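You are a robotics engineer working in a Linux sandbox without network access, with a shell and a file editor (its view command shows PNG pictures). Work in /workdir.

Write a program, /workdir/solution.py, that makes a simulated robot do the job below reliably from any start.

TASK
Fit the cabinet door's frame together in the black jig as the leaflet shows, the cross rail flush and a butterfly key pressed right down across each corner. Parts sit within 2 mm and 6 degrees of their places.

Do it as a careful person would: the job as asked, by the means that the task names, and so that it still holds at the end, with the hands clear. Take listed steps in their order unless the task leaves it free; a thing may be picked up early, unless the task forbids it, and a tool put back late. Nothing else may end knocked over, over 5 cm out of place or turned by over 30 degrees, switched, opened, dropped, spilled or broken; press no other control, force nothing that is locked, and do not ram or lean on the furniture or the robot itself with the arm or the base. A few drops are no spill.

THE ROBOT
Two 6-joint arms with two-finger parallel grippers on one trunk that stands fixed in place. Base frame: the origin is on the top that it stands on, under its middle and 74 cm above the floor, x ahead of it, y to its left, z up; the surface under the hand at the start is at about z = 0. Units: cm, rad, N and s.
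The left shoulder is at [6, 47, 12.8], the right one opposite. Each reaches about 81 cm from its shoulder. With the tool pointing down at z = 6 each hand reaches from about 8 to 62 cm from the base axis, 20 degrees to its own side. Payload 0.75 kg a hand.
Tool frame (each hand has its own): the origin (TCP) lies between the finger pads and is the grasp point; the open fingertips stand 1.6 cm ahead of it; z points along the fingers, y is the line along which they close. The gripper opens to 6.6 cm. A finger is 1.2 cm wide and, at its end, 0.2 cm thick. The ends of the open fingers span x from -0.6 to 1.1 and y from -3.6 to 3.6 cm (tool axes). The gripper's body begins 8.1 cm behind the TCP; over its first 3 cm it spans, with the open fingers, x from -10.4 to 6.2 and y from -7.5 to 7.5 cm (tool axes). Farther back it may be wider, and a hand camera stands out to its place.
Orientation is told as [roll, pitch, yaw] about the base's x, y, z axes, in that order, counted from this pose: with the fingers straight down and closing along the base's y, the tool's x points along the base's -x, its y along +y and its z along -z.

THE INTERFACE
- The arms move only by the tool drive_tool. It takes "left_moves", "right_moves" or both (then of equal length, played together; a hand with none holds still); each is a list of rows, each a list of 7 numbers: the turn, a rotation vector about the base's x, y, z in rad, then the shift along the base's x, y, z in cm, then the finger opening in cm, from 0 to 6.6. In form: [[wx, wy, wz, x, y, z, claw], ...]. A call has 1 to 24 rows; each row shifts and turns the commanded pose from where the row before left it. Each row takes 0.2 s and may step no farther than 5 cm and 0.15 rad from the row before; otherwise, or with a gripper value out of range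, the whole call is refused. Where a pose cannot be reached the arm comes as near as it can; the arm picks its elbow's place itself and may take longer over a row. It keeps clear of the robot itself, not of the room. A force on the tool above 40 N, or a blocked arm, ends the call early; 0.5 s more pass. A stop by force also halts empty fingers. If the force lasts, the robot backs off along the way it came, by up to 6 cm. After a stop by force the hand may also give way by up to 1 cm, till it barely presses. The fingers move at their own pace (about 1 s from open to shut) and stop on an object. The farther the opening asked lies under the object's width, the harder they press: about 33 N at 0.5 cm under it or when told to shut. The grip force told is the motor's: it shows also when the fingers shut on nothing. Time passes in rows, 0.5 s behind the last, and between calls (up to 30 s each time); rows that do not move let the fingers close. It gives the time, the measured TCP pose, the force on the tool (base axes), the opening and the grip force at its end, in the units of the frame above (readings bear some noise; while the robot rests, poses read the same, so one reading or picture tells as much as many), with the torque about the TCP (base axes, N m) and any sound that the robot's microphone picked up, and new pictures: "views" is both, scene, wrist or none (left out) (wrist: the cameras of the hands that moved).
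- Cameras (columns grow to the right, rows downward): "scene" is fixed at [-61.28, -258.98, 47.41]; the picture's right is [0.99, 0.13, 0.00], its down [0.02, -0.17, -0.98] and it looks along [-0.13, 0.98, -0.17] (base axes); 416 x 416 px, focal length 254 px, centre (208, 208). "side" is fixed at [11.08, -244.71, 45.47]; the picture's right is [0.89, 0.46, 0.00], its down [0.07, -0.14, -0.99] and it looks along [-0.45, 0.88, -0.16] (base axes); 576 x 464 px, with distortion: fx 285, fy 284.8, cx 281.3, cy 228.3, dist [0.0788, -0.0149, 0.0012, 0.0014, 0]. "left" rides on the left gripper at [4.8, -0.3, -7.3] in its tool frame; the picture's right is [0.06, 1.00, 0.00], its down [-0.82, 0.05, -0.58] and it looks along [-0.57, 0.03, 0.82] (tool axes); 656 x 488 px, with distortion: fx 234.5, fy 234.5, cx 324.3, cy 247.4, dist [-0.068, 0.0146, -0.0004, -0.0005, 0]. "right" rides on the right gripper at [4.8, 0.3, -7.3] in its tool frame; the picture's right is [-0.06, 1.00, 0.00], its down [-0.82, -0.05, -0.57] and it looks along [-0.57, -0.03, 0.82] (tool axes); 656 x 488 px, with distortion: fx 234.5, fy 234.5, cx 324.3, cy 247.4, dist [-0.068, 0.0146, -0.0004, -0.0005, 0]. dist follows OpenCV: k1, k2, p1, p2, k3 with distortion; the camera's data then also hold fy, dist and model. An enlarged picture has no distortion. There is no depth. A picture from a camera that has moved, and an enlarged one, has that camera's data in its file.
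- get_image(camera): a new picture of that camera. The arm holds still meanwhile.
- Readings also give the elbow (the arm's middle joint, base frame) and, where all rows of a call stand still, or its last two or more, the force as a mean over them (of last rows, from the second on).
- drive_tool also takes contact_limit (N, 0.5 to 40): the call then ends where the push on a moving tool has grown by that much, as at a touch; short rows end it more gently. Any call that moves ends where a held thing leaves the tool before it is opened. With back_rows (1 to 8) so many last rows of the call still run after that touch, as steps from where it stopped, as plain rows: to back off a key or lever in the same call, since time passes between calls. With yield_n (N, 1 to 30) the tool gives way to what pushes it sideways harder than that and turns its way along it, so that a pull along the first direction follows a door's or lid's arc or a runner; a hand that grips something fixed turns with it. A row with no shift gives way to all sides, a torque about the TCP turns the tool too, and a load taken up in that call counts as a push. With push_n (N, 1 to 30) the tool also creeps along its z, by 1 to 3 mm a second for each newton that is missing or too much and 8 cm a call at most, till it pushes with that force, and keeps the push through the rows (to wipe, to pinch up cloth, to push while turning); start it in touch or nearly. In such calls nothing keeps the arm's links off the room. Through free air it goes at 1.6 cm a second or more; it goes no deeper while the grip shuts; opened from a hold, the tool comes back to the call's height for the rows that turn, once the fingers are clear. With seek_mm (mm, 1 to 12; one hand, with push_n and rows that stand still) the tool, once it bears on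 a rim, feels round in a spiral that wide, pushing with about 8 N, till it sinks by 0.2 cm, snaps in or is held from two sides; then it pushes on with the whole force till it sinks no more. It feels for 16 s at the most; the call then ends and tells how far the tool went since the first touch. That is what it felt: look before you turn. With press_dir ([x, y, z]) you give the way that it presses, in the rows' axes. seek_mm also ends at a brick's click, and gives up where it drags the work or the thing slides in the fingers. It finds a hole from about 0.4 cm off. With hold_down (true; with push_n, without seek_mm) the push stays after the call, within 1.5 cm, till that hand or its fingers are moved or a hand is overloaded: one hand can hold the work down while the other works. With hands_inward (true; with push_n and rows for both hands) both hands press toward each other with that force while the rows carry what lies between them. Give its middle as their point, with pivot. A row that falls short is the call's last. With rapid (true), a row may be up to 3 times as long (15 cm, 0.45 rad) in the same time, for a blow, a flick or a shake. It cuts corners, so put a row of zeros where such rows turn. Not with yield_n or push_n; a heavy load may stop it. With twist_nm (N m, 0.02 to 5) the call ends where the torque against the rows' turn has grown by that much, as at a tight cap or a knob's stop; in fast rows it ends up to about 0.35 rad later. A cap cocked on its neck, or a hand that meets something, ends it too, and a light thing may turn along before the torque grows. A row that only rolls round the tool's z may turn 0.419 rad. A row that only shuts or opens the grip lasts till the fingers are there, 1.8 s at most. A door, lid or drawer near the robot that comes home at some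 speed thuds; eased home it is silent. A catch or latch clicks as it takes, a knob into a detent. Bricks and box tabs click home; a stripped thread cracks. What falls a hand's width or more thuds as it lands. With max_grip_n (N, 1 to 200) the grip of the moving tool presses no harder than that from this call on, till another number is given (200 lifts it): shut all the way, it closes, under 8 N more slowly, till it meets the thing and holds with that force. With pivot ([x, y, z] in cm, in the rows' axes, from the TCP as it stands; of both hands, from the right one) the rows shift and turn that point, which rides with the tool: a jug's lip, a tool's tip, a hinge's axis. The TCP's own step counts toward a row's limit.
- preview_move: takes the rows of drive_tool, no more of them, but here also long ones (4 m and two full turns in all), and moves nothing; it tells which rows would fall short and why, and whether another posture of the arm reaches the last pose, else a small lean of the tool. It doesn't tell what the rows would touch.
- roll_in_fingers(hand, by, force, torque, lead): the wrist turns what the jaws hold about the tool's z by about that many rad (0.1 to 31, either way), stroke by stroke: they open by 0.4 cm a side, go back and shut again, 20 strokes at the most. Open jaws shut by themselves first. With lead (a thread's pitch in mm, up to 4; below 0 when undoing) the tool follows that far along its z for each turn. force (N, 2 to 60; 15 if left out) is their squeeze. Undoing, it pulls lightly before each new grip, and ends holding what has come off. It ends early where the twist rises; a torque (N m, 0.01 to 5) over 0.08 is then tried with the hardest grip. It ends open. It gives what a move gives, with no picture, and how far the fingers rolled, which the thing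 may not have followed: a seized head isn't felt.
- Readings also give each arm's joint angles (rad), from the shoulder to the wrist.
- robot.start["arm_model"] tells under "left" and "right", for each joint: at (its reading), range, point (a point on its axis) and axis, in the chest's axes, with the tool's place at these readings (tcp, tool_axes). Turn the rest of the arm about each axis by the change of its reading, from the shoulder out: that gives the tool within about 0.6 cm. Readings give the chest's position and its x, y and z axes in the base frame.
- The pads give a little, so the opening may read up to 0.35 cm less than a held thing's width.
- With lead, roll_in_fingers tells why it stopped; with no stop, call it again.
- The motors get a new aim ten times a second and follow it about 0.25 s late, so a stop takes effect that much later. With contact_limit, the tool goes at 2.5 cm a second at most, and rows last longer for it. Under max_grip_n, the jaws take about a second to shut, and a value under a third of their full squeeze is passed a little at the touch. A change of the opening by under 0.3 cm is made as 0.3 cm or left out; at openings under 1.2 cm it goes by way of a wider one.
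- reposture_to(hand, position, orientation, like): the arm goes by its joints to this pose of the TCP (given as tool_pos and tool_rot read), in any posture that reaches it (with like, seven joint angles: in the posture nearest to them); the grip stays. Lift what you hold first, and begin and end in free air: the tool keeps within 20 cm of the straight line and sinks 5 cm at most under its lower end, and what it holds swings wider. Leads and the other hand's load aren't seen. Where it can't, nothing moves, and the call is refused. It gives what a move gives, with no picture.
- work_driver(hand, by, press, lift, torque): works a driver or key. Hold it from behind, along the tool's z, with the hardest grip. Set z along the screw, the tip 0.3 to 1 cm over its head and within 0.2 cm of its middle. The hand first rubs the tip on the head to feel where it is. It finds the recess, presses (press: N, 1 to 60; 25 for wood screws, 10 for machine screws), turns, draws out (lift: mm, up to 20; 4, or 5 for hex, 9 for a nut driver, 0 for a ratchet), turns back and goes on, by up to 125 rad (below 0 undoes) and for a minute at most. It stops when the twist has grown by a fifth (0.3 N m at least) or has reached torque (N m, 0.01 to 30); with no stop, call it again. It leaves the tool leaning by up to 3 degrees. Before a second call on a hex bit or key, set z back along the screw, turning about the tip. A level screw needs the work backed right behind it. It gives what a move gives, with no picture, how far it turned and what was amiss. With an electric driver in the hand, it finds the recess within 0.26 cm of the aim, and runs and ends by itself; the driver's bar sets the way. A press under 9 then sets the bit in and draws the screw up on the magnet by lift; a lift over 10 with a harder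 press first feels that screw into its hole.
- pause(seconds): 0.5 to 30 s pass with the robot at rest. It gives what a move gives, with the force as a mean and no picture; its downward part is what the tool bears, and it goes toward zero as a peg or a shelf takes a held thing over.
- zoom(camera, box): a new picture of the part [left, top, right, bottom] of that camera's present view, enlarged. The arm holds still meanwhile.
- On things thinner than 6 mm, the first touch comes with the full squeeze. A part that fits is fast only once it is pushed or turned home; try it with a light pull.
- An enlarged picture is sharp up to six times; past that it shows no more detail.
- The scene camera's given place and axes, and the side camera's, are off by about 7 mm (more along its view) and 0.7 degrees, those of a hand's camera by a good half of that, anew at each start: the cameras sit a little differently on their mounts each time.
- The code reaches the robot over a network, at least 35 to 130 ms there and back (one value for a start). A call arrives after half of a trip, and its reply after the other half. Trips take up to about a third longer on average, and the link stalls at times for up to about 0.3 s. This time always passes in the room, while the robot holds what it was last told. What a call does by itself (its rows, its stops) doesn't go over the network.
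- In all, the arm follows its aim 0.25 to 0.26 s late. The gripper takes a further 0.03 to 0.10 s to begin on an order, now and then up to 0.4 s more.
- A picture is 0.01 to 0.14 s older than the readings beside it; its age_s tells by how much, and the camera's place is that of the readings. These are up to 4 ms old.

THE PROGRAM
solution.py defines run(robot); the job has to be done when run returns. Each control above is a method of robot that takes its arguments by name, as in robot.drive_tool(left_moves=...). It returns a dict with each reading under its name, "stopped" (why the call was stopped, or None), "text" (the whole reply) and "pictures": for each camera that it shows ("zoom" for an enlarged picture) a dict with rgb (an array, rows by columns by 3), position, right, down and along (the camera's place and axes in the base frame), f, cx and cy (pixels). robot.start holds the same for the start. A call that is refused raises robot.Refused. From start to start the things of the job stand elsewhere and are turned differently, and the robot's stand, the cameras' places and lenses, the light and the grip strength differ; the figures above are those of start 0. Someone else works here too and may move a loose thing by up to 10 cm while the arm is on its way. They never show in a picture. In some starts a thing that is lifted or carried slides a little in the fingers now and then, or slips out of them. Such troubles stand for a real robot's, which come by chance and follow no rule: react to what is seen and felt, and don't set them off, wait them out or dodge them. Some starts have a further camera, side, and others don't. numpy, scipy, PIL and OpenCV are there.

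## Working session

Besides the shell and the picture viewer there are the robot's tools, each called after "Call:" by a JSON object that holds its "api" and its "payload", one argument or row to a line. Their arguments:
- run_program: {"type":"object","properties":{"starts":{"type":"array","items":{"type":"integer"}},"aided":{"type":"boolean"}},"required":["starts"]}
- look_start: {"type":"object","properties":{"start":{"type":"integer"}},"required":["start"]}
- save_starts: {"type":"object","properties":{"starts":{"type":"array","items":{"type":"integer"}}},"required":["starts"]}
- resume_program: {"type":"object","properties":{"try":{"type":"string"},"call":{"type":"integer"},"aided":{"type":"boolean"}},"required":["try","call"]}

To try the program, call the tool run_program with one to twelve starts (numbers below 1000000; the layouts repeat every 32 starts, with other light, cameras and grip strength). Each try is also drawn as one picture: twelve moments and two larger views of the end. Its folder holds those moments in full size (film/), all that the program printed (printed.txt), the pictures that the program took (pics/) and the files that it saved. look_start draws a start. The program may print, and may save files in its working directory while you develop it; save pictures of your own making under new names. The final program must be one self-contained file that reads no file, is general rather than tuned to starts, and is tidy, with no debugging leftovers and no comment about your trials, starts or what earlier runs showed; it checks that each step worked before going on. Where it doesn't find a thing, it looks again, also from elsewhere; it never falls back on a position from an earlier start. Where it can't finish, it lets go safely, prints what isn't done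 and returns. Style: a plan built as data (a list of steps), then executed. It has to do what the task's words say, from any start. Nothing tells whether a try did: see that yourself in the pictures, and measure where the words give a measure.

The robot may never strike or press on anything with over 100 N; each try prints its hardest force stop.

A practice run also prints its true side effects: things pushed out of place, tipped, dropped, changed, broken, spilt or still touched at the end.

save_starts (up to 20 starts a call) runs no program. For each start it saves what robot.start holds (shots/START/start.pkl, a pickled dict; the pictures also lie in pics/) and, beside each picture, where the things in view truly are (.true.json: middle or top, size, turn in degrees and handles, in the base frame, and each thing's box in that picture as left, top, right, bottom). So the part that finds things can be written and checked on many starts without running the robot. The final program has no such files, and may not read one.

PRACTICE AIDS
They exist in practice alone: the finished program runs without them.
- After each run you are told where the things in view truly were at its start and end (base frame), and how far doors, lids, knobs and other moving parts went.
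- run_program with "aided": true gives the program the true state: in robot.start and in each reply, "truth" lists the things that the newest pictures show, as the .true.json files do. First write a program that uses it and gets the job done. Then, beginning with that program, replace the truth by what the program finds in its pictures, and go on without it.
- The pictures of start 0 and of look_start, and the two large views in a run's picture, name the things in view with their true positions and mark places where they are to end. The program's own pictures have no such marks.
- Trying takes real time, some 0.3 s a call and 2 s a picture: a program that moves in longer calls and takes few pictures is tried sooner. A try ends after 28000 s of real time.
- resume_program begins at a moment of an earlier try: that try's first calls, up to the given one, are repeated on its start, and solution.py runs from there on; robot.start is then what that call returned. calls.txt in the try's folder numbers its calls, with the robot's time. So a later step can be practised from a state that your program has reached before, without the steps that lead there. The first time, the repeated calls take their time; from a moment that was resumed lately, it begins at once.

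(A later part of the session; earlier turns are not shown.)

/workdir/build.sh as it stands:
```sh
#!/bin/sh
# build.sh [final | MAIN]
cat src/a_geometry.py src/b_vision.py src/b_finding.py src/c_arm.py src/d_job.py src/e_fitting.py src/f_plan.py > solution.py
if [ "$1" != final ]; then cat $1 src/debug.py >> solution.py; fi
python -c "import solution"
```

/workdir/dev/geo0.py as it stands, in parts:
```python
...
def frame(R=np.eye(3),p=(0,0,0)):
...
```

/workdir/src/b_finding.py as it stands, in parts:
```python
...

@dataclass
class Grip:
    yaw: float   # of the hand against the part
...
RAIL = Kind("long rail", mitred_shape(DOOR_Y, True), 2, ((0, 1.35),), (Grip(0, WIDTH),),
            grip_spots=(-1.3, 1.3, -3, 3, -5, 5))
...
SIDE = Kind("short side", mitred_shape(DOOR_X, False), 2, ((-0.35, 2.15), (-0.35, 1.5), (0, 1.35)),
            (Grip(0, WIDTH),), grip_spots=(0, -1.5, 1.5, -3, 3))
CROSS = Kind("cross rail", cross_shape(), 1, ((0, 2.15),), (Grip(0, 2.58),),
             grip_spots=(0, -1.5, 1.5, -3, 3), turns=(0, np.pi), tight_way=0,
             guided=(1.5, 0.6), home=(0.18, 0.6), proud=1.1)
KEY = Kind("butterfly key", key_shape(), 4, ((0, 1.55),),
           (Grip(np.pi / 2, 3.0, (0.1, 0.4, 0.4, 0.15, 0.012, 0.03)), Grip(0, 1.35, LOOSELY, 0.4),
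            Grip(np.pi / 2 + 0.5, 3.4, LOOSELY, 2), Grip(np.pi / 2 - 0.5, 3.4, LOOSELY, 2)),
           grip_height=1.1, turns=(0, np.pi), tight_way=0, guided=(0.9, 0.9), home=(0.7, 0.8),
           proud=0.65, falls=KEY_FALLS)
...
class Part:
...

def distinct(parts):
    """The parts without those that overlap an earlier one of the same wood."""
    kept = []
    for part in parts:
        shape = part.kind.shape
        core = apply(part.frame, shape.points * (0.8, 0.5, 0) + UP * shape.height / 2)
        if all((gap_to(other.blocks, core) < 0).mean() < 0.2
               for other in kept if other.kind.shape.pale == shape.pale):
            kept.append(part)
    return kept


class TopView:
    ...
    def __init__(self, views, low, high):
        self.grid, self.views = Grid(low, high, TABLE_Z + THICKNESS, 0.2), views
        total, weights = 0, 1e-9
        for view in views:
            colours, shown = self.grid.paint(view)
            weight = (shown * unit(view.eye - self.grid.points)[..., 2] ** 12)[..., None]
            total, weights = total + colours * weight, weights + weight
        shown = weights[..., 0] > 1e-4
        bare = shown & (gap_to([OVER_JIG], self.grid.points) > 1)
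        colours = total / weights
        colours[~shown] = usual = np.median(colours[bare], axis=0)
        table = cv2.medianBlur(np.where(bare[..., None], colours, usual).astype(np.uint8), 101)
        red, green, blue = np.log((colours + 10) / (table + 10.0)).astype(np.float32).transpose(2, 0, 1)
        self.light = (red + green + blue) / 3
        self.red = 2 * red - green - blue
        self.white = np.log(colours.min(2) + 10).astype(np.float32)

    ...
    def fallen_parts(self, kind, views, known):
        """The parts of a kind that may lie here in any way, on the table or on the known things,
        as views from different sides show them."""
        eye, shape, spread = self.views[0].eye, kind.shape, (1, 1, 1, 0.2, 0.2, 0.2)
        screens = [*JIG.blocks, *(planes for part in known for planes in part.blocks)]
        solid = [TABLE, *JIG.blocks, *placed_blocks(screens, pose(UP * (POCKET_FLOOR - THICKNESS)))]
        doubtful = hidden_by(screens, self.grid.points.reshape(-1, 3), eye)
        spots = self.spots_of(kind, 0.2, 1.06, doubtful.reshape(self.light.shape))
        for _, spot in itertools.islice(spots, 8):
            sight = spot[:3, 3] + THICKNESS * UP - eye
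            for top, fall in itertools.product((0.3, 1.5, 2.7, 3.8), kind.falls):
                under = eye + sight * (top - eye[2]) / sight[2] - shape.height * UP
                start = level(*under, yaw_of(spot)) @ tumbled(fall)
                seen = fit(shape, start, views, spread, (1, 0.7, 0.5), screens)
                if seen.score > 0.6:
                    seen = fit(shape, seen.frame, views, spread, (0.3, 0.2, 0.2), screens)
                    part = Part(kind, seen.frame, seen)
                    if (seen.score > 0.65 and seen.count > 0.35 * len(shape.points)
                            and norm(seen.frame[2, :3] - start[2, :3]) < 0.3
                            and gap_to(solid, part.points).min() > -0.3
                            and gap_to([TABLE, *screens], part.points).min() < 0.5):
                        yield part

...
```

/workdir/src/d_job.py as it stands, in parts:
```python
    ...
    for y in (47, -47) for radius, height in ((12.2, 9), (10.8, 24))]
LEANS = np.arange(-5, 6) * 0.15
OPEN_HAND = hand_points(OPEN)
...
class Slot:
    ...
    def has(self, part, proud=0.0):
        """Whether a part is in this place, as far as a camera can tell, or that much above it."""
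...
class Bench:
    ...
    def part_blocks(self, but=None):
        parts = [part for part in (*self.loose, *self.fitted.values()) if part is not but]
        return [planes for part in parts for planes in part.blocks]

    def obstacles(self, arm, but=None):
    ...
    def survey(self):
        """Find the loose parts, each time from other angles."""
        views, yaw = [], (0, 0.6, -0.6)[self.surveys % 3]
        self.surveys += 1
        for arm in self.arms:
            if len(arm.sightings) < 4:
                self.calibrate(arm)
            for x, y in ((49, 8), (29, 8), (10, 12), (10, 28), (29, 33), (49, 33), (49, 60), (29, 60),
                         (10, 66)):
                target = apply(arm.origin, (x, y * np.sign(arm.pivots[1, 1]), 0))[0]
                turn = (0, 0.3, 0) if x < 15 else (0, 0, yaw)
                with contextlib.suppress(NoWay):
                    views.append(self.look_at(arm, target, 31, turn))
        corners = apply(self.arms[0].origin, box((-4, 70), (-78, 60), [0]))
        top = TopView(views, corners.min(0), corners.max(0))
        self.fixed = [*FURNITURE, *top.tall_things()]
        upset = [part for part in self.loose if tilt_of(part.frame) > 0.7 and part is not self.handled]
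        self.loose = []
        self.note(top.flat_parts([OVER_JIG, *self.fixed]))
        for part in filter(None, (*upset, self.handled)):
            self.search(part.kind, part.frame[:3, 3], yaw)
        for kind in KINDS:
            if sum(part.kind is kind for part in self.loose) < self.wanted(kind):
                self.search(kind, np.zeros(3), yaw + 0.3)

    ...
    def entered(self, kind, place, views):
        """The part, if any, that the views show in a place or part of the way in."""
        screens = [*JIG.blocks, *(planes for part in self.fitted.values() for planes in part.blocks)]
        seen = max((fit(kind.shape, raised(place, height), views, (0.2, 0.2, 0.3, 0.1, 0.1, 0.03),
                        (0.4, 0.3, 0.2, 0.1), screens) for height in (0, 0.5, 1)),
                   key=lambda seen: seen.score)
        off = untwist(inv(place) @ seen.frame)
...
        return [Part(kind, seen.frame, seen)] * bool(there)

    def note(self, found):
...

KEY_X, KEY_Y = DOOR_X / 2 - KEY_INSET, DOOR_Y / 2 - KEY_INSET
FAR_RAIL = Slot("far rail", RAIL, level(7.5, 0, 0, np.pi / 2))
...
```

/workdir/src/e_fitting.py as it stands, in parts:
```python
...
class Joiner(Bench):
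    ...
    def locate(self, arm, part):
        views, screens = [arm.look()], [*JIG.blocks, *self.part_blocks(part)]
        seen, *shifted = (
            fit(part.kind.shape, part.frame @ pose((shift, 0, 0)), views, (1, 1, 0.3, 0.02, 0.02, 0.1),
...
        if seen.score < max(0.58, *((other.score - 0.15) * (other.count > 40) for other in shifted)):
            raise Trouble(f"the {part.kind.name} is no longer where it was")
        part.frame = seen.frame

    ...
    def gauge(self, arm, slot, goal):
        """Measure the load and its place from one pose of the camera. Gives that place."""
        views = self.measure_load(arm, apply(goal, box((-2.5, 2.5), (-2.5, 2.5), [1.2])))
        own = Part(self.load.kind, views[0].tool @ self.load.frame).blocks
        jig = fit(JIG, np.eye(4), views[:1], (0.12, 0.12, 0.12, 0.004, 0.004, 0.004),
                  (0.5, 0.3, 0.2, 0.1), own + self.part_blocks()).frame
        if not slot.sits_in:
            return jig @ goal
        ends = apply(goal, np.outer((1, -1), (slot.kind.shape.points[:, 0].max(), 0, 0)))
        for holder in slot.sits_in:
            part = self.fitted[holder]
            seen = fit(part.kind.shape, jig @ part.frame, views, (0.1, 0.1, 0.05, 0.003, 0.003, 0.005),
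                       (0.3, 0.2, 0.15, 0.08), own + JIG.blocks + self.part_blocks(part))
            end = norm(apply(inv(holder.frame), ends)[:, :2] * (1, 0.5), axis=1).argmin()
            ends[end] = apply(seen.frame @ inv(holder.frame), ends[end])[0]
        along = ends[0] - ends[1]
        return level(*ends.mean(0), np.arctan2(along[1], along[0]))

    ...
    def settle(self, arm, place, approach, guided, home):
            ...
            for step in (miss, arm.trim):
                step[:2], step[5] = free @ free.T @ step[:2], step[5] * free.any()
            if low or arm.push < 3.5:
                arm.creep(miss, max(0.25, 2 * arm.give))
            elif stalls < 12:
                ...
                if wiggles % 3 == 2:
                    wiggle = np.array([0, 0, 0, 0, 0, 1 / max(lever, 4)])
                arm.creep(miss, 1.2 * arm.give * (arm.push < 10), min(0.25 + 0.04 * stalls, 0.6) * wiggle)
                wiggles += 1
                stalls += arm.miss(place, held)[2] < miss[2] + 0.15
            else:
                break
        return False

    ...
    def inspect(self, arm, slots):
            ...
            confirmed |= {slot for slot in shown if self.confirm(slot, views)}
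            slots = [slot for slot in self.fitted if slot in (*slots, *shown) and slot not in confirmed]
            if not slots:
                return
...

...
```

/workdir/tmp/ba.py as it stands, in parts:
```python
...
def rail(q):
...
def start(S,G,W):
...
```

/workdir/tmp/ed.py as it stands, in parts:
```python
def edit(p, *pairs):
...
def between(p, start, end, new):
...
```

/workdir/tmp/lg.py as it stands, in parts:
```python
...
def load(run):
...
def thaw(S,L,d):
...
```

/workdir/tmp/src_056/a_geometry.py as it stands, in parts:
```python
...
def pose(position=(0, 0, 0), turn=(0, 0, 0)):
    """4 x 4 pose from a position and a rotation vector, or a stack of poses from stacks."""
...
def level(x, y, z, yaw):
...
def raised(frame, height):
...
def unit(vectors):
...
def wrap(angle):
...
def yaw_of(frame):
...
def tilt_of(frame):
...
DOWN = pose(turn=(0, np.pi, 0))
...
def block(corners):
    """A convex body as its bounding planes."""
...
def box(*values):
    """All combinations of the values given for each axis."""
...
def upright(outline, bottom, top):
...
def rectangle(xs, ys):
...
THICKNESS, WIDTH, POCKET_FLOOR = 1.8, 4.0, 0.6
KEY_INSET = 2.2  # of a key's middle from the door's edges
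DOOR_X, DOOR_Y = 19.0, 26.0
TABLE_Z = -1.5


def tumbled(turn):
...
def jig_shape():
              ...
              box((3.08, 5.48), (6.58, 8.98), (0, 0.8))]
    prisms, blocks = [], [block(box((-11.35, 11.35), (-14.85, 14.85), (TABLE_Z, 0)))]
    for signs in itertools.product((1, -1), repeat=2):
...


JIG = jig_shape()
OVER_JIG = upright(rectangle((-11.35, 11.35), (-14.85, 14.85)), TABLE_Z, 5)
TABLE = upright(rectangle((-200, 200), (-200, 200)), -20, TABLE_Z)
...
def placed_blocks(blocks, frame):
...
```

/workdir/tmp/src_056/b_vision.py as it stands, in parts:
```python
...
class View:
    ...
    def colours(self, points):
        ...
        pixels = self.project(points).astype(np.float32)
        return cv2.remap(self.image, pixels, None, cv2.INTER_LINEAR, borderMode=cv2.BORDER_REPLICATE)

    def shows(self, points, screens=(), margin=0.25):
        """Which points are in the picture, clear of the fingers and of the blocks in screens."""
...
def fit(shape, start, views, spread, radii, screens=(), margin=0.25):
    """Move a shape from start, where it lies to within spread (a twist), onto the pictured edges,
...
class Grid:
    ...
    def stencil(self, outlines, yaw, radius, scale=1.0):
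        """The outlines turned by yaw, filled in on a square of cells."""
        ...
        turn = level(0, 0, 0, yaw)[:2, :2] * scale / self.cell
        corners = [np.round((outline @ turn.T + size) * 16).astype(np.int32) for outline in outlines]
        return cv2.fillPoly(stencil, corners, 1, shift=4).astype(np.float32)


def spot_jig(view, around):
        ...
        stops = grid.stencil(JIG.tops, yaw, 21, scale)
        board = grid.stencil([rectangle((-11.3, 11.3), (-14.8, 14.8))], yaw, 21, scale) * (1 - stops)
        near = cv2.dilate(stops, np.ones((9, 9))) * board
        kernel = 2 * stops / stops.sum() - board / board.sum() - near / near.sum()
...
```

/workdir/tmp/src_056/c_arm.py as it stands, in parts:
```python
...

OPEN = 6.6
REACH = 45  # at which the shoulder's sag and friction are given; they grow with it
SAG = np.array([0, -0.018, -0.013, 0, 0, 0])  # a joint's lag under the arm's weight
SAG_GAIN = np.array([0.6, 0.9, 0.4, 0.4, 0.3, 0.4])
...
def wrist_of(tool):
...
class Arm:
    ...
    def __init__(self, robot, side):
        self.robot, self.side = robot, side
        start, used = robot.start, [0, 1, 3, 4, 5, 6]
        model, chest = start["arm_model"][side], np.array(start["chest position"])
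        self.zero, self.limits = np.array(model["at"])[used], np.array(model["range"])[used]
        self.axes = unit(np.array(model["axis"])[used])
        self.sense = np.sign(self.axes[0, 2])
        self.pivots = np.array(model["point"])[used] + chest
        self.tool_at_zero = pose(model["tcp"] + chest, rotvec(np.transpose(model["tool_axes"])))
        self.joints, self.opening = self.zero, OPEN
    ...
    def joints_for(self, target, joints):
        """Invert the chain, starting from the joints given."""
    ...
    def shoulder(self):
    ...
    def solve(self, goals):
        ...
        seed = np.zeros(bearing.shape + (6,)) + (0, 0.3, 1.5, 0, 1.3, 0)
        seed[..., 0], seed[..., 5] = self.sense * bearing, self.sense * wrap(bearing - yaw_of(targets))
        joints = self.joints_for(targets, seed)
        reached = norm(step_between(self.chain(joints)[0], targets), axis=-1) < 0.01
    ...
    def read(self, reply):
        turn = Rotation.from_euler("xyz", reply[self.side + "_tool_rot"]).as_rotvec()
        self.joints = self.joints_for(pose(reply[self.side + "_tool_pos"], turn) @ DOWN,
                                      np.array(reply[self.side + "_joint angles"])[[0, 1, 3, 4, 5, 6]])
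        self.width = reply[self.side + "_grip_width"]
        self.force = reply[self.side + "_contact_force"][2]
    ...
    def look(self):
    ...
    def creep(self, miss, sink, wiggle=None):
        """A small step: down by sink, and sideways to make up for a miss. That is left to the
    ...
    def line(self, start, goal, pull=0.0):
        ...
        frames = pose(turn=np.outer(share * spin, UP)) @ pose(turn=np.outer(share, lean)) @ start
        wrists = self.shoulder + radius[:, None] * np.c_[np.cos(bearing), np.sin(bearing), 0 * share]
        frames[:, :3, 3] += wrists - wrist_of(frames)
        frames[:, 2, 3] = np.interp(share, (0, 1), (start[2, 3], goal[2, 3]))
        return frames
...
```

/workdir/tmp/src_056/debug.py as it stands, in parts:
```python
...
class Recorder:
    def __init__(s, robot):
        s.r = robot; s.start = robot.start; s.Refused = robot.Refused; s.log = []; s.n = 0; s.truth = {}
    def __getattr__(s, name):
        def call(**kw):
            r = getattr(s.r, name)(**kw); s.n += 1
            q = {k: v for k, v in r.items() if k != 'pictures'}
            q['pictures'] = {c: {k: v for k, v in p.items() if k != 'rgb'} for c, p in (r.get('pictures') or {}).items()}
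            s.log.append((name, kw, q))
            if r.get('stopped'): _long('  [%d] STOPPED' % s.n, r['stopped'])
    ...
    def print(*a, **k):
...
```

```bash
cd /workdir; cat > tmp/e2.py <<'E'
import sys; sys.path[:0]=['tmp']
from ed import *
edit('src/b_finding.py',
("""        red, green, blue = np.log((colours + 10) / (table + 10.0)).astype(np.float32).transpose(2, 0, 1)
""","""        red, green, blue = cv2.split(np.log((colours + 10) / (table + 10.0)).astype(np.float32))
"""))
edit('src/b_vision.py',
("""        return cv2.remap(self.image, pixels, None, cv2.INTER_LINEAR, borderMode=cv2.BORDER_REPLICATE)
""","""        return cv2.remap(self.image, pixels, None, cv2.INTER_LINEAR,
                         borderMode=cv2.BORDER_REPLICATE)
"""),
("""        corners = [np.round((outline @ turn.T + size) * 16).astype(np.int32) for outline in outlines]
""","""        corners = [np.int32(np.round((outline @ turn.T + size) * 16)) for outline in outlines]
"""),
("""        board = grid.stencil([rectangle((-11.3, 11.3), (-14.8, 14.8))], yaw, 21, scale) * (1 - stops)
""","""        board = grid.stencil([BOARD], yaw, 21, scale) * (1 - stops)
"""))
edit('src/a_geometry.py',
("TABLE_Z = -1.5\n","TABLE_Z = -1.5\nBOARD = rectangle((-11.35, 11.35), (-14.85, 14.85))\n"),
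("[block(box((-11.35, 11.35), (-14.85, 14.85), (TABLE_Z, 0)))]","[upright(BOARD, TABLE_Z, 0)]"),
("upright(rectangle((-11.35, 11.35), (-14.85, 14.85)), TABLE_Z, 5)","upright(BOARD, TABLE_Z, 5)"))
edit('src/c_arm.py',
("""        seed[..., 0], seed[..., 5] = self.sense * bearing, self.sense * wrap(bearing - yaw_of(targets))
""","""        seed[..., 0] = self.sense * bearing
        seed[..., 5] = self.sense * wrap(bearing - yaw_of(targets))
"""),
("""        self.joints = self.joints_for(pose(reply[self.side + "_tool_pos"], turn) @ DOWN,
                                      np.array(reply[self.side + "_joint angles"])[[0, 1, 3, 4, 5, 6]])
""","""        self.joints = self.joints_for(pose(reply[self.side + "_tool_pos"], turn) @ DOWN,
                                      np.array(reply[self.side + "_joint angles"])[MOVING])
"""),
("""        start, used = robot.start, [0, 1, 3, 4, 5, 6]
        model, chest = start["arm_model"][side], np.array(start["chest position"])
        self.zero, self.limits = np.array(model["at"])[used], np.array(model["range"])[used]
        self.axes = unit(np.array(model["axis"])[used])
        self.sense = np.sign(self.axes[0, 2])
        self.pivots = np.array(model["point"])[used] + chest
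""","""        start = robot.start
        model, chest = start["arm_model"][side], np.array(start["chest position"])
        self.zero, self.limits = np.array(model["at"])[MOVING], np.array(model["range"])[MOVING]
        self.axes = unit(np.array(model["axis"])[MOVING])
        self.sense = np.sign(self.axes[0, 2])
        self.pivots = np.array(model["point"])[MOVING] + chest
"""),
("OPEN = 6.6\n","OPEN = 6.6\nMOVING = [0, 1, 3, 4, 5, 6]  # of the seven joints in the readings\n"),
("""        wrists = self.shoulder + radius[:, None] * np.c_[np.cos(bearing), np.sin(bearing), 0 * share]
        frames[:, :3, 3] += wrists - wrist_of(frames)
""","""        wrists = self.shoulder[:2] + radius[:, None] * np.c_[np.cos(bearing), np.sin(bearing)]
        frames[:, :2, 3] += wrists - wrist_of(frames)[:, :2]
"""))
edit('src/d_job.py',
("""            for x, y in ((49, 8), (29, 8), (10, 12), (10, 28), (29, 33), (49, 33), (49, 60), (29, 60),
                         (10, 66)):
""","""            for x, y in SURVEY_SPOTS:
"""),
("LEANS = np","""# Where the left hand looks at the table, in the base frame; the right hand mirrors it.
SURVEY_SPOTS = [(49, 8), (29, 8), (10, 12), (10, 28), (29, 33), (49, 33), (49, 60), (29, 60),
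                (10, 66)]
LEANS = np"""),
("""        upset = [part for part in self.loose if tilt_of(part.frame) > 0.7 and part is not self.handled]
""","""        upset = [part for part in self.loose
                 if tilt_of(part.frame) > 0.7 and part is not self.handled]
"""),
("""        screens = [*JIG.blocks, *(planes for part in self.fitted.values() for planes in part.blocks)]
""","""        screens = JIG.blocks + blocks_of(self.fitted.values())
"""),
("""        there = seen.score > 0.65 and seen.count > 40 and norm(off[:2]) < 0.45 and off[2] > -0.35
        return [Part(kind, seen.frame, seen)] * bool(there)
""","""        clear = seen.score > (0.6 if kind.shape.dim else 0.72) and seen.count > 40
        there = norm(off[:2]) < 0.45 and off[2] > -0.35
        return [Part(kind, seen.frame, seen)] if clear and there else []
"""),
("""        parts = [part for part in (*self.loose, *self.fitted.values()) if part is not but]
        return [planes for part in parts for planes in part.blocks]
""","""        return blocks_of(part for part in (*self.loose, *self.fitted.values()) if part is not but)
"""))
between('src/d_job.py',"KEY_X, KEY_Y =",None,"") if False else None
s=open('src/d_job.py').read(); i=s.index("KEY_X, KEY_Y =")
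s=s[:i].rstrip('\n')+'\n'
slots='''def key_slot(name, rail, side):
    """The key across the corner at which a rail and a side meet."""
    x, y = np.sign((rail.frame + side.frame)[:2, 3]) * (np.array([DOOR_X, DOOR_Y]) / 2 - KEY_INSET)
    return Slot(name, KEY, level(x, y, POCKET_FLOOR, -np.sign(x * y) * np.pi / 4), (rail, side))


FAR_RAIL = Slot("far rail", RAIL, level(7.5, 0, 0, np.pi / 2))
NEAR_RAIL = Slot("near rail", RAIL, level(-7.5, 0, 0, -np.pi / 2))
LEFT_SIDE = Slot("left side", SIDE, level(0, 11, 0, np.pi))
RIGHT_SIDE = Slot("right side", SIDE, level(0, -11, 0, 0))
SLOTS = [
    FAR_RAIL, NEAR_RAIL, LEFT_SIDE, RIGHT_SIDE,
    Slot("cross rail", CROSS, level(0, 0, 0, 0), (FAR_RAIL, NEAR_RAIL)),
    key_slot("far left key", FAR_RAIL, LEFT_SIDE),
    key_slot("near left key", NEAR_RAIL, LEFT_SIDE),
    key_slot("far right key", FAR_RAIL, RIGHT_SIDE),
    key_slot("near right key", NEAR_RAIL, RIGHT_SIDE),
]


'''
s=s.replace("@dataclass\nclass Move:",slots+"@dataclass\nclass Move:")
open('src/d_job.py','w').write(s)
edit('src/b_finding.py',
("def distinct(parts):","def blocks_of(parts):\n    return [planes for part in parts for planes in part.blocks]\n\n\ndef distinct(parts):"),
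("[*JIG.blocks, *(planes for part in known for planes in part.blocks)]","JIG.blocks + blocks_of(known)"))
edit('src/e_fitting.py',
("""        views, screens = [arm.look()], [*JIG.blocks, *self.part_blocks(part)]
        seen, *shifted = (
            fit(part.kind.shape, part.frame @ pose((shift, 0, 0)), views, (1, 1, 0.3, 0.02, 0.02, 0.1),
                (1.2, 0.8, 0.5, 0.3, 0.2, 0.2), screens) for shift in (0, 2.2, -2.2, 4.4, -4.4))
        if seen.score < max(0.58, *((other.score - 0.15) * (other.count > 40) for other in shifted)):
""","""        \"\"\"Measure a loose part from close by. It must not fit much better shifted lengthwise.\"\"\"
        views, screens = [arm.look()], [*JIG.blocks, *self.part_blocks(part)]
        starts = part.frame @ pose(box((0, 2.2, -2.2, 4.4, -4.4), [0], [0]))
        seen, *shifted = (fit(part.kind.shape, start, views, (1, 1, 0.3, 0.02, 0.02, 0.1),
                              (1.2, 0.8, 0.5, 0.3, 0.2, 0.2), screens) for start in starts)
        if seen.score < max([0.58] + [other.score - 0.15 for other in shifted if other.count > 40]):
"""),
("""            seen = fit(part.kind.shape, jig @ part.frame, views, (0.1, 0.1, 0.05, 0.003, 0.003, 0.005),
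                       (0.3, 0.2, 0.15, 0.08), own + JIG.blocks + self.part_blocks(part))
""","""            seen = fit(part.kind.shape, jig @ part.frame, views,
                       (0.1, 0.1, 0.05, 0.003, 0.003, 0.005), (0.3, 0.2, 0.15, 0.08),
                       own + JIG.blocks + self.part_blocks(part))
"""),
("""                arm.creep(miss, 1.2 * arm.give * (arm.push < 10), min(0.25 + 0.04 * stalls, 0.6) * wiggle)
""","""                wiggle *= min(0.25 + 0.04 * stalls, 0.6)
                arm.creep(miss, 1.2 * arm.give * (arm.push < 10), wiggle)
"""),
("np.array([0, 0, 0, 0, 0, 1 / max(lever, 4)])","np.array([0, 0, 0, 0, 0, 1 / max(lever, 4)])"),
("""            slots = [slot for slot in self.fitted if slot in (*slots, *shown) and slot not in confirmed]
""","""            slots = [slot for slot in self.fitted if slot in {*slots, *shown} - confirmed]
"""))
E
cat tmp/ed.py; python - <<'E'
import sys; sys.path.insert(0,'/workdir')
import solution as S, pickle
pickle.dump([s.frame for s in S.SLOTS],open('/workdir/tmp/slots.pkl','wb'))
E
python tmp/e2.py
for f in src/[a-f]_*.py; do python - "$f" <<'E'
import sys; p=sys.argv[1]; s=open(p).read().strip('\n'); open(p,'w').write(('' if 'a_geo' in p else '\n\n')+s+'\n')
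E
done
./build.sh final; awk 'length>100{print FILENAME":"FNR": "$0}' solution.py; python - <<'E'
import sys; sys.path.insert(0,'/workdir')
import solution as S, pickle, numpy as np
print(np.abs(np.array(pickle.load(open('/workdir/tmp/slots.pkl','rb')))-[s.frame for s in S.SLOTS]).max())
E
python -m pyflakes solution.py 2>&1 | head; python -m pycodestyle --max-line-length=100 solution.py 2>&1 | head; wc solution.py
```

```text
def edit(p, *pairs):
    s=open(p).read()
    for a,b in pairs:
        assert s.count(a)==1,(p,a,s.count(a))
        s=s.replace(a,b)
    open(p,'w').write(s)
def between(p, start, end, new):
    s=open(p).read(); i=s.index(start); j=s.index(end,i) if end else len(s)
    open(p,'w').write(s[:i]+new+s[j:])
0.0
python3.13: No module named pyflakes
python3.13: No module named pycodestyle
 1675  9716 81029 solution.py
```

```bash
cd /workdir; ./build.sh
```

```text
(no output)
```

Call:
{"api": "run_program", "payload": {
  "starts": [56,59,64,65,68,70],
  "aided": true
}}

```text
start 56: the program ran to its end; ended at 988 s after 666 calls; force stops 0; side effects: none; picture: runs/057_start56/film.png
truly, at the start (base frame, cm): long maple rail middle [26.1, 21.7, 0.9], turned 8.0 degrees; long maple rail middle [45.0, 31.4, 0.9], turned 169.0 degrees; short maple side middle [57.5, -38.0, 0.9], turned 62.0 degrees; short maple side middle [26.4, -22.4, 0.9], turned -172.0 degrees; walnut cross rail middle [44.3, 41.4, 0.9], turned -167.0 degrees; walnut butterfly key middle [23.2, -31.3, 1.0], turned -87.0 degrees; walnut butterfly key middle [26.2, -46.7, 1.0], turned 36.0 degrees; walnut butterfly key middle [29.6, -31.3, 1.0], turned 84.0 degrees; walnut butterfly key middle [46.9, -31.6, 1.0], turned -116.0 degrees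; cabinet door leaflet middle [61.9, 0.7, 13.3], turned -91.0 degrees
truly, at the end (base frame, cm): long maple rail middle [43.5, 0.0, 2.4], turned 90.0 degrees; long maple rail middle [28.5, 0.1, 2.4], turned -90.0 degrees; short maple side middle [36.0, -11.0, 2.4], turned 0.0 degrees; short maple side middle [36.0, 11.0, 2.4], turned 180.0 degrees; walnut cross rail middle [36.0, 0.0, 2.4], turned 180.0 degrees; walnut butterfly key middle [43.3, 10.8, 3.1], turned -45.0 degrees; walnut butterfly key middle [43.3, -10.8, 3.1], turned 45.0 degrees; walnut butterfly key middle [28.7, 10.9, 3.1], turned -136.0 degrees; walnut butterfly key middle [28.7, -10.8, 3.1], turned 134.0 degrees; worn sanding sleeve middle [38.0, 66.0, 12.4], turned -90.0 degrees; new sanding sleeve middle [31.0, 48.5, 3.8], turned -90.0 degrees; maple guide bar middle [29.5, -82.0, 0.9], turned 0.0 degrees; blue scrap tray middle [34.0, 88.5, 1.8], turned -90.0 degrees
[71] survey llsscbbbb tall 2 cal [6, 6]
l7/0 l9/0 s9/0 [187] Setback in 'fit the left side': the short side is no longer where it was
[229] survey sscbbbb tall 2 cal [10, 6]
s12/1 s12/0 c10/0 b10/0 b8/0 b13/0 b9/0 b8/2 b9/0 The frame is fitted together.
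calls 666 real 473 s, cpu 56 s

start 59: the program ran to its end; ended at 914 s after 611 calls; force stops 0; side effects: none; picture: runs/057_start59/film.png
truly, at the start (base frame, cm): long maple rail middle [24.9, 18.7, 0.9], turned 2.0 degrees; long maple rail middle [30.1, 28.2, 0.9], turned 1.0 degrees; short maple side middle [16.1, 3.3, 0.9], turned -82.0 degrees; short maple side middle [20.9, -18.3, 0.9], turned -19.0 degrees; walnut cross rail middle [51.8, 37.1, 0.9], turned 15.0 degrees; walnut butterfly key middle [25.2, -28.3, 1.0], turned -1.0 degrees; walnut butterfly key middle [39.1, -32.9, 1.0], turned 111.0 degrees; walnut butterfly key middle [51.9, -45.5, 1.0], turned -154.0 degrees; cabinet door leaflet middle [61.2, -1.8, 13.3], turned -89.0 degrees; new sanding sleeve middle [31.0, 48.5, 3.8], turned -90.0 degrees
truly, at the end (base frame, cm): long maple rail middle [28.5, -0.1, 2.4], turned -90.0 degrees; long maple rail middle [43.5, 0.1, 2.4], turned 90.0 degrees; short maple side middle [36.0, 11.0, 2.4], turned -180.0 degrees; short maple side middle [36.0, -11.0, 2.4], turned 0.0 degrees; walnut cross rail middle [36.0, 0.0, 2.4], turned -179.0 degrees; walnut butterfly key middle [28.7, -10.8, 3.1], turned -45.0 degrees; walnut butterfly key middle [43.3, 10.9, 3.1], turned 135.0 degrees; walnut butterfly key middle [43.3, -10.8, 3.1], turned -134.0 degrees; walnut butterfly key middle [28.7, 10.8, 3.1], turned -134.0 degrees; worn sanding sleeve middle [38.0, 66.0, 12.4], turned -90.0 degrees; new sanding sleeve middle [31.0, 48.5, 3.8], turned -90.0 degrees; maple guide bar middle [29.5, -82.0, 0.9], turned 0.0 degrees; blue scrap tray middle [34.0, 88.5, 1.8], turned -90.0 degrees
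[72] survey llsscbbbb tall 2 cal [6, 6]
l9/0 l11/0 s15/1 s22/1 c16/6 b10/0 b9/1 b9/0 b10/2 b8/1 b10/0 The frame is fitted together.
calls 611 real 454 s, cpu 45 s

start 64: the program ran to its end; ended at 1011 s after 689 calls; force stops 0; side effects: none; picture: runs/057_start64/film.png
truly, at the start (base frame, cm): long maple rail middle [34.6, 17.5, 0.9], turned 175.0 degrees; long maple rail middle [37.6, 25.2, 0.9], turned 1.0 degrees; short maple side middle [28.0, -26.0, 0.9], turned -5.0 degrees; short maple side middle [39.4, -33.7, 0.9], turned 172.0 degrees; walnut cross rail middle [28.7, 37.5, 0.9], turned 178.0 degrees; walnut butterfly key middle [25.3, -38.2, 1.0], turned 110.0 degrees; walnut butterfly key middle [22.2, -44.6, 1.0], turned 51.0 degrees; walnut butterfly key middle [35.6, -47.3, 1.0], turned 120.0 degrees; walnut butterfly key middle [43.3, -39.6, 1.0], turned 5.0 degrees; cabinet door leaflet middle [62.0, -3.3, 13.3], turned -89.0 degrees
truly, at the end (base frame, cm): long maple rail middle [28.5, -5.0, 2.4], turned -90.0 degrees; long maple rail middle [43.5, -5.0, 2.4], turned 90.0 degrees; short maple side middle [35.9, -16.0, 2.4], turned 0.0 degrees; short maple side middle [36.0, 6.0, 2.4], turned -180.0 degrees; walnut cross rail middle [36.0, -5.0, 2.4], turned 180.0 degrees; walnut butterfly key middle [28.7, -15.8, 3.1], turned 133.0 degrees; walnut butterfly key middle [43.3, 5.8, 3.1], turned 134.0 degrees; walnut butterfly key middle [28.7, 5.8, 3.1], turned -136.0 degrees; worn sanding sleeve middle [38.0, 61.0, 12.4], turned -90.0 degrees; new sanding sleeve middle [31.0, 43.5, 3.8], turned -90.0 degrees; blue scrap tray middle [34.0, 83.5, 1.8], turned -90.0 degrees; maple guide bar middle [29.5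, -87.0, 0.9], turned 0.0 degrees
[71] survey llsscbbbb tall 2 cal [6, 6]
l12/0 l7/0 l16/0 s18/0 s17/2 s13/0 c9/0 c14/3 b11/0 b8/1 b11/0 b8/1 b9/0 The frame is fitted together.
calls 689 real 484 s, cpu 49 s

start 65: the program ran to its end; ended at 952 s after 636 calls; force stops 0; side effects: none; picture: runs/057_start65/film.png
truly, at the start (base frame, cm): long maple rail middle [39.8, 20.1, 0.9], turned -1.0 degrees; long maple rail middle [34.0, 27.9, 0.9], turned -6.0 degrees; short maple side middle [24.5, -20.0, 0.9], turned 0.0 degrees; short maple side middle [28.2, -29.2, 0.9], turned -171.0 degrees; walnut cross rail middle [39.7, 37.7, 0.9], turned -26.0 degrees; walnut butterfly key middle [32.2, -37.0, 1.0], turned -12.0 degrees; walnut butterfly key middle [43.3, -36.5, 1.0], turned 79.0 degrees; walnut butterfly key middle [49.8, -34.0, 1.0], turned -1.0 degrees; cabinet door leaflet middle [56.5, -5.5, 13.3], turned -91.0 degrees; new sanding sleeve middle [26.0, 48.5, 3.8], turned -90.0 degrees
truly, at the end (base frame, cm): long maple rail middle [23.5, 0.0, 2.4], turned -90.0 degrees; long maple rail middle [38.5, -0.1, 2.4], turned 90.0 degrees; short maple side middle [31.0, 11.0, 2.4], turned -180.0 degrees; short maple side middle [31.0, -11.0, 2.4], turned 0.0 degrees; walnut cross rail middle [31.0, -0.1, 2.4], turned 180.0 degrees; walnut butterfly key middle [38.3, -10.8, 3.1], turned -136.0 degrees; walnut butterfly key middle [38.4, 10.7, 3.1], turned 135.0 degrees; walnut butterfly key middle [23.7, 10.8, 3.1], turned 46.0 degrees; walnut butterfly key middle [23.7, -10.8, 3.1], turned -45.0 degrees; worn sanding sleeve middle [33.0, 66.0, 12.4], turned -90.0 degrees; maple guide bar middle [24.5, -82.0, 0.9],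 turned 0.0 degrees; blue scrap tray middle [29.0, 88.5, 1.8], turned -90.0 degrees; sanding machine leaflet middle [57.4, 87.5, 13.3], turned -90.0 degrees
[72] survey llsscbbbb tall 2 cal [6, 6]
l10/0 l10/0 s10/0 s14/0 s14/0 c11/0 b10/0 b11/1 b12/0 b10/1 b8/0 b10/1 The frame is fitted together.
calls 636 real 452 s, cpu 47 s

start 68: the program ran to its end; ended at 930 s after 645 calls; force stops 0; side effects: none; picture: runs/057_start68/film.png
truly, at the start (base frame, cm): long maple rail middle [34.1, 16.1, 0.9], turned 4.0 degrees; long maple rail middle [28.0, 27.4, 0.9], turned 0.0 degrees; short maple side middle [16.9, -19.5, 0.9], turned -94.0 degrees; short maple side middle [33.4, -28.2, 0.9], turned -17.0 degrees; walnut cross rail middle [48.3, 37.9, 0.9], turned 158.0 degrees; walnut butterfly key middle [21.2, -34.9, 1.0], turned -101.0 degrees; walnut butterfly key middle [24.9, -42.7, 1.0], turned -107.0 degrees; walnut butterfly key middle [46.5, -34.8, 1.0], turned -7.0 degrees; walnut butterfly key middle [45.1, -42.0, 1.0], turned 140.0 degrees; cabinet door leaflet middle [60.8, -12.9, 13.3], turned -87.0 degrees; new sanding sleeve middle [31.0, 43.5, 3.8], turned -90.0 degrees
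truly, at the end (base frame, cm): long maple rail middle [43.5, -5.0, 2.4], turned 90.0 degrees; long maple rail middle [28.5, -5.1, 2.4], turned -90.0 degrees; short maple side middle [36.0, 6.0, 2.4], turned -180.0 degrees; short maple side middle [36.0, -16.0, 2.4], turned 0.0 degrees; walnut cross rail middle [36.0, -5.0, 2.4], turned -180.0 degrees; walnut butterfly key middle [28.7, -15.8, 3.1], turned -44.0 degrees; walnut butterfly key middle [43.3, 5.9, 3.1], turned -44.0 degrees; walnut butterfly key middle [28.6, 5.8, 3.1], turned -135.0 degrees; worn sanding sleeve middle [38.0, 61.0, 12.4], turned -90.0 degrees; maple guide bar middle [29.5, -87.0, 0.9], turned 0.0 degrees; blue scrap tray middle [34.0, 83.5, 1.8], turned -90.0 degrees; new sanding sleeve middle [31.0, 43.5, 3.8], turned -90.0 degrees
[71] survey llsscbbbb tall 2 cal [6, 6]
l12/0 l12/0 l9/0 s8/0 s19/3 s13/1 c10/0 c12/0 b10/1 b7/0 b15/1 b10/0 The frame is fitted together.
calls 645 real 456 s, cpu 47 s

start 70: the program ran to its end; ended at 926 s after 639 calls; force stops 0; side effects: none; picture: runs/057_start70/film.png
truly, at the start (base frame, cm): long maple rail middle [36.2, 6.1, 0.9], turned -6.0 degrees; long maple rail middle [35.7, 13.3, 0.9], turned 0.0 degrees; short maple side middle [12.7, -17.7, 0.9], turned 55.0 degrees; short maple side middle [40.6, -53.6, 0.9], turned 75.0 degrees; walnut cross rail middle [46.6, 20.8, 0.9], turned -2.0 degrees; walnut butterfly key middle [31.6, -48.6, 1.0], turned -171.0 degrees; walnut butterfly key middle [27.1, -41.3, 1.0], turned 9.0 degrees; walnut butterfly key middle [43.8, -36.0, 1.0], turned 108.0 degrees; walnut butterfly key middle [50.4, -39.5, 1.0], turned -163.0 degrees; new sanding sleeve middle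 [31.0, 33.5, 3.8], turned -90.0 degrees; cabinet door leaflet middle [62.4, -15.0, 13.3], turned -90.0 degrees
truly, at the end (base frame, cm): long maple rail middle [43.5, -15.0, 2.4], turned 90.0 degrees; long maple rail middle [28.5, -14.9, 2.4], turned -90.0 degrees; short maple side middle [36.0, -4.0, 2.4], turned 180.0 degrees; short maple side middle [36.1, -26.0, 2.4], turned 0.0 degrees; walnut cross rail middle [36.0, -15.0, 2.4], turned 0.0 degrees; walnut butterfly key middle [28.7, -25.8, 3.1], turned -45.0 degrees; worn sanding sleeve middle [38.0, 51.0, 12.4], turned -90.0 degrees; blue scrap tray middle [34.0, 73.5, 1.8], turned -90.0 degrees; maple guide bar middle [29.5, -97.0, 0.9], turned 0.0 degrees; new sanding sleeve middle [31.0, 33.5, 3.8], turned -90.0 degrees; sanding machine leaflet middle [62.4, 72.5, 13.3], turned -90.0 degrees
[74] survey llsscbbbb tall 2 cal [6, 6]
l10/0 l11/0 l8/0 l13/0 s12/0 s19/1 c10/0 c12/0 b9/1 b9/0 b12/0 b8/1 ?b The frame is fitted together.
calls 639 real 450 s, cpu 49 s
```

```bash
cd /workdir; cat > tmp/fin.py <<'E'
import sys,glob; sys.path[:0]=['tmp']
from lg import *
for d in sorted(glob.glob('runs/%s*'%sys.argv[1])):
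    L=load(d[5:]); T=[r['truth'] for _,_,r in L['log'] if r.get('truth') and r['pictures']][-2:]
    th={}
    for t in T:
        for x in (t['things'] if isinstance(t,dict) else t):
            if any(w in x['name'] for w in ('rail','side','key')): th[(x['name'],)+tuple(np.round(x['centre'],0))]=x
    c=np.mean([x['centre'] for x in th.values() if 'maple' in x['name']],0)
    print(d[5:],len(th),' '.join('%s(%.2f %.2f %.2f)'%(x['name'].split()[-1][0],*(np.array(x['centre'])-c*[1,1,0])) for x in th.values()))
print(x)
E
python tmp/fin.py 057; grep -v checkpoint runs/057_start70/long.txt | tail -22 | cut -c1-200
```

```text
057_start56 9 r(7.50 -0.02 2.40) r(-7.50 0.08 2.40) s(0.00 -11.03 2.40) s(0.00 10.97 2.40) r(0.00 -0.02 2.40) k(7.30 10.78 3.10) k(7.30 -10.83 3.10) k(-7.30 10.88 3.10) k(-7.30 -10.83 3.10)
057_start59 9 r(-7.50 -0.10 2.40) r(7.50 0.10 2.40) s(0.00 11.00 2.40) s(0.00 -11.00 2.40) r(0.00 0.00 2.40) k(-7.30 -10.80 3.10) k(7.30 10.90 3.10) k(7.30 -10.80 3.10) k(-7.30 10.80 3.10)
057_start64 9 r(-7.48 0.00 2.40) r(7.52 0.00 2.40) s(-0.08 -11.00 2.40) s(0.02 11.00 2.40) r(0.02 0.00 2.40) k(7.32 -10.80 3.10) k(-7.28 -10.80 3.10) k(7.32 10.80 3.10) k(-7.28 10.80 3.10)
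057_start65 9 r(-7.50 0.02 2.40) r(7.50 -0.08 2.40) s(0.00 11.03 2.40) s(0.00 -10.97 2.40) r(0.00 -0.08 2.40) k(7.30 -10.78 3.10) k(7.40 10.72 3.10) k(-7.30 10.83 3.10) k(-7.30 -10.78 3.10)
057_start68 9 r(7.50 0.03 2.40) r(-7.50 -0.07 2.40) s(0.00 11.03 2.40) s(0.00 -10.97 2.40) r(0.00 0.03 2.40) k(7.40 -10.78 3.10) k(-7.30 -10.78 3.10) k(7.30 10.93 3.10) k(-7.40 10.82 3.10)
057_start70 9 r(7.48 -0.03 2.40) r(-7.52 0.07 2.40) s(-0.02 10.97 2.40) s(0.08 -11.03 2.40) r(-0.02 -0.03 2.40) k(7.27 10.88 3.10) k(-7.32 10.77 3.10) k(7.38 -10.83 3.10) k(-7.32 -10.83 3.10)
{'name': 'sanding machine leaflet', 'centre': [62.4, 72.5, 13.3], 'size': [42.0, 19.3, 26.5], 'yaw': -90.0, 'tilt': 0, 'foot_top_z': [0.0, 26.5]}
  [629] confirm far rail True R0.90/569 R0.90/569 R0.51/568 0.01 -0.06 -0.00 -0.020 0.001 0.003
  [629] confirm near rail True R0.94/675 R0.93/675 R0.91/604 -0.05 0.01 0.01 0.017 -0.000 0.003
  [629] confirm left side True S0.82/383 S0.82/381 S0.53/403 -0.05 -0.10 -0.03 -0.017 0.001 -0.001
  [629] confirm right side True S0.90/338 S0.89/338 S0.88/336 0.13 -0.07 -0.02 -0.001 -0.002 0.001
  [629] confirm cross rail True C0.75/588 C0.75/588 C0.50/692 0.06 0.01 -0.01 0.003 0.011 -0.005
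  [629] confirm near left key True K0.89/164 K0.88/164 K0.73/176 0.07 0.09 -0.12 -0.005 0.002 0.001
  [629] confirm near right key True K0.88/161 K0.89/161 K0.88/161 -0.07 -0.01 -0.01 -0.006 0.010 -0.004
  [633] confirm far rail True R0.85/599 R0.85/599 R0.48/736 0.01 -0.09 -0.02 -0.021 0.002 0.002
  [633] confirm near rail True R0.93/425 R0.92/425 R0.90/370 -0.04 0.02 0.03 0.014 0.001 0.004
  [633] confirm left side True S0.71/409 S0.73/403 S0.39/475 0.02 -0.09 -0.01 -0.017 -0.002 0.001
  [633] confirm right side True S0.90/311 S0.90/315 S0.90/294 0.03 -0.06 0.05 -0.006 0.006 -0.002
  [633] confirm cross rail True C0.74/588 C0.75/588 C0.50/692 -0.11 0.02 -0.01 0.013 -0.006 -0.003
  [633] confirm far left key False K0.89/164 K0.88/164 K0.84/190 -0.03 0.06 -0.10 -0.002 0.005 0.006
  [633] confirm near left key True K0.86/170 K0.86/170 K0.65/192 0.06 0.08 -0.08 -0.001 0.004 0.002
  [633] confirm far right key True K0.81/171 K0.81/171 K0.62/186 -0.02 0.10 -0.07 0.003 -0.005 0.007
  [638] confirm far rail True R0.84/629 R0.84/629 R0.51/643 -0.00 -0.06 0.05 -0.019 -0.006 0.004
  [638] confirm near rail True R0.95/473 R0.95/473 R0.92/410 -0.07 0.03 0.05 0.013 0.005 0.002
  [638] confirm left side True S0.86/357 S0.87/357 S0.52/381 0.09 -0.05 0.07 -0.009 -0.001 0.002
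  [638] confirm right side True S0.73/266 S0.72/266 S0.30/314 0.15 -0.07 -0.01 -0.013 0.005 0.001
  [638] confirm cross rail True C0.76/588 C0.76/588 C0.77/454 -0.10 -0.01 0.03 -0.005 -0.004 -0.006
  [638] confirm far left key True K0.92/161 K0.92/161 K0.71/183 -0.07 0.04 0.04 0.002 -0.003 0.003
  [638] confirm far right key True K0.84/170 K0.84/170 K0.30/205 -0.04 0.08 -0.07 -0.002 0.006 0.005
```

```bash
cd /workdir; cat > tmp/u1.py <<'E'
import sys,glob; sys.path[:0]=['tmp']
from lg import *; import solution as S
for d in sorted(glob.glob('runs/05[4-7]*')):
    L=load(d[5:]); N=L['notes']
    for i,n in enumerate(N):
        if tuple(n[4])==(0.2,0.2,0.4,0.04,0.04,0.02) and tuple(n[5])==(0.5,0.3,0.2,0.1):
            a=N[i-2]; ea=(a[8]-.5)*a[9]; eb=(n[8]-.5)*n[9]
            up=n[7][2,3]-a[2][2,3]
            if up>2.3 and eb>0.7*ea: print(d[5:],n[3][0]['n'],n[1],'%.2f/%d %.2f/%d up %.2f'%(a[8],a[9],n[8],n[9],up),n[7][:2,3]-a[7][:2,3],[ (v['camera'][:3,3]-a[7][:3,3]).round() for v in n[3]])
E
python tmp/u1.py
```

```text
054_start3 383 SIDE 0.74/535 0.73/497 up 2.31 [-0.056  0.001] [array([-6., -6., 29.]), array([-15.,  12.,  20.])]
054_start3 387 SIDE 0.76/539 0.76/509 up 2.34 [-0.048  0.004] [array([ -3., -10.,  29.]), array([-13.,   8.,  21.])]
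054_start3 392 SIDE 0.69/457 0.69/432 up 2.33 [-0.044 -0.003] [array([-4., -4., 28.]), array([-13.,  11.,  19.])]
057_start59 495 KEY 0.64/174 0.61/194 up 2.50 [-0.258 -0.076] [array([-17.,  -5.,  29.]), array([-27.,  11.,  19.])]
057_start64 519 KEY 0.82/180 0.76/189 up 2.35 [-0.116 -0.022] [array([-13.,  -1.,  28.]), array([-21.,  11.,  20.])]
057_start64 626 KEY 0.80/175 0.71/190 up 2.39 [-0.134  0.04 ] [array([-10.,   5.,  30.]), array([-23., -10.,  20.])]
057_start68 581 KEY 0.83/173 0.74/190 up 2.39 [-0.076  0.039] [array([-9.,  5., 29.]), array([-22., -10.,  20.])]
057_start70 572 KEY 0.84/163 0.79/188 up 2.60 [-0.227 -0.428] [array([ -9., -16.,  29.]), array([-25., -28.,  20.])]
057_start70 631 KEY 0.89/164 0.84/190 up 2.63 [-0.215 -0.336] [array([ -9., -12.,  29.]), array([-23., -26.,  19.])]
```

```bash
cd /workdir; cat > tmp/u2.py <<'E'
import sys,glob; sys.path[:0]=['tmp']
from lg import *; import solution as S
res={}
for d in sorted(glob.glob('runs/057*')):
    L=load(d[5:]); N=L['notes']; cache={}
    for i,n in enumerate(N):
        if tuple(n[4])==(0.2,0.2,0.4,0.04,0.04,0.02) and tuple(n[5])==(0.3,0.2,0.1) and n[1] in('KEY','CROSS'):
            vs=[cache.get(v['n']) or cache.setdefault(v['n'],thaw(S,L,v)) for v in n[3]]
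            k=getattr(S,n[1]); slot0=min((s for s in S.SLOTS if s.kind is k),key=lambda s:S.norm((s.frame-n[2])[:2,3]))
            for h in (0,.25,.35,.5,.7):
                slot=S.Slot('',k,S.raised(slot0.frame,-h)); st=S.raised(n[2],-h); sc=S.placed_blocks(n[6],S.pose((0,0,-h)))
                near,far=(S._fit(k.shape,st,vs,n[4],r,sc) for r in ((.3,.2,.1),(1.2,.8,.5,.3,.2,.1)))
                seen=far if far.score>near.score+.05 else near
                res.setdefault((n[1],h),[]).append((seen.score>=.6 and slot.has(S.Part(k,seen.frame)),seen.frame[2,3]-slot.frame[2,3],seen.score))
for k,v in res.items(): v=np.array(v); print(k,len(v),'accepted %.2f'%v[:,0].mean(),'z',np.percentile(v[:,1],[0,10,50,90,100]),'score',np.percentile(v[:,2],[10,50]))
E
timeout 570 python tmp/u2.py
```

```text
('CROSS', 0) 43 accepted 1.00 z [-0.085 -0.036  0.002  0.04   0.068] score [0.747 0.799]
('CROSS', 0.25) 43 accepted 0.56 z [0.17  0.213 0.252 0.288 0.32 ] score [0.753 0.799]
('CROSS', 0.35) 43 accepted 0.02 z [-0.401  0.089  0.341  0.384  0.418] score [0.748 0.794]
('CROSS', 0.5) 43 accepted 0.09 z [-0.301  0.423  0.49   0.531  0.568] score [0.752 0.789]
('CROSS', 0.7) 43 accepted 0.00 z [-0.364  0.642  0.691  0.735  0.767] score [0.747 0.796]
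('KEY', 0) 85 accepted 1.00 z [-0.195 -0.115 -0.068  0.059  0.131] score [0.762 0.851]
('KEY', 0.25) 85 accepted 0.87 z [0.052 0.135 0.177 0.313 0.381] score [0.756 0.833]
('KEY', 0.35) 85 accepted 0.60 z [0.153 0.231 0.276 0.404 0.48 ] score [0.751 0.836]
('KEY', 0.5) 85 accepted 0.01 z [0.302 0.375 0.425 0.556 0.63 ] score [0.73  0.811]
('KEY', 0.7) 85 accepted 0.00 z [0.494 0.575 0.619 0.75  0.828] score [0.709 0.786]
```

```bash
cd /workdir; cat > tmp/u3.py <<'E'
import sys,glob; sys.path[:0]=['tmp']
from lg import *; import solution as S
res={}
for d in sorted(glob.glob('runs/0*')):
    if int(d[5:8])<46 or not glob.glob(d+'/log.pkl'): continue
    N=load(d[5:])['notes']
    for i,n in enumerate(N):
        if tuple(n[4])==(0.2,0.2,0.4,0.04,0.04,0.02) and tuple(n[5])==(0.3,0.2,0.1):
            m=N[i+1] if N[i+1][8]>n[8]+.05 else n; k=getattr(S,n[1])
            slot=min((s for s in S.SLOTS if s.kind is k),key=lambda s:S.norm((s.frame-n[2])[:2,3]))
            if m[8]>=.6 and slot.has(S.Part(k,m[7])):
                e=(m[7]-slot.frame)[:3,3]; res.setdefault(n[1],[]).append((e[2],S.norm(e[:2])))
                if e[2]>.16: print(d,n[3][0]['n'],n[1],e)
for k,v in res.items(): v=np.array(v); print(k,len(v),'z',np.percentile(v[:,0],[0,1,50,99,100]),'xy',np.percentile(v[:,1],[50,90,99,100]))
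E
timeout 570 python tmp/u3.py
```

```text
runs/048_start22 533 RAIL [-0.034 -0.099  0.172]
runs/048_start24 399 RAIL [-0.067  0.048  0.177]
runs/048_start24 473 RAIL [-0.051  0.054  0.178]
runs/048_start24 546 RAIL [-0.061  0.025  0.236]
runs/048_start24 622 RAIL [-0.054  0.024  0.216]
runs/048_start24 770 RAIL [-0.051  0.041  0.191]
runs/051_start27 841 RAIL [-0.066 -0.079  0.165]
runs/051_start29 322 RAIL [-0.057  0.031  0.182]
runs/051_start29 674 RAIL [-0.037 -0.06   0.177]
runs/055_start14 998 RAIL [-0.023  0.069  0.19 ]
RAIL 688 z [-0.193 -0.062  0.023  0.177  0.236] xy [0.079 0.14  0.179 0.228]
SIDE 553 z [-0.094 -0.071  0.011  0.116  0.149] xy [0.102 0.157 0.193 0.224]
CROSS 207 z [-0.13  -0.107 -0.006  0.092  0.122] xy [0.112 0.158 0.194 0.207]
KEY 388 z [-0.221 -0.195 -0.071  0.114  0.131] xy [0.085 0.136 0.178 0.233]
```

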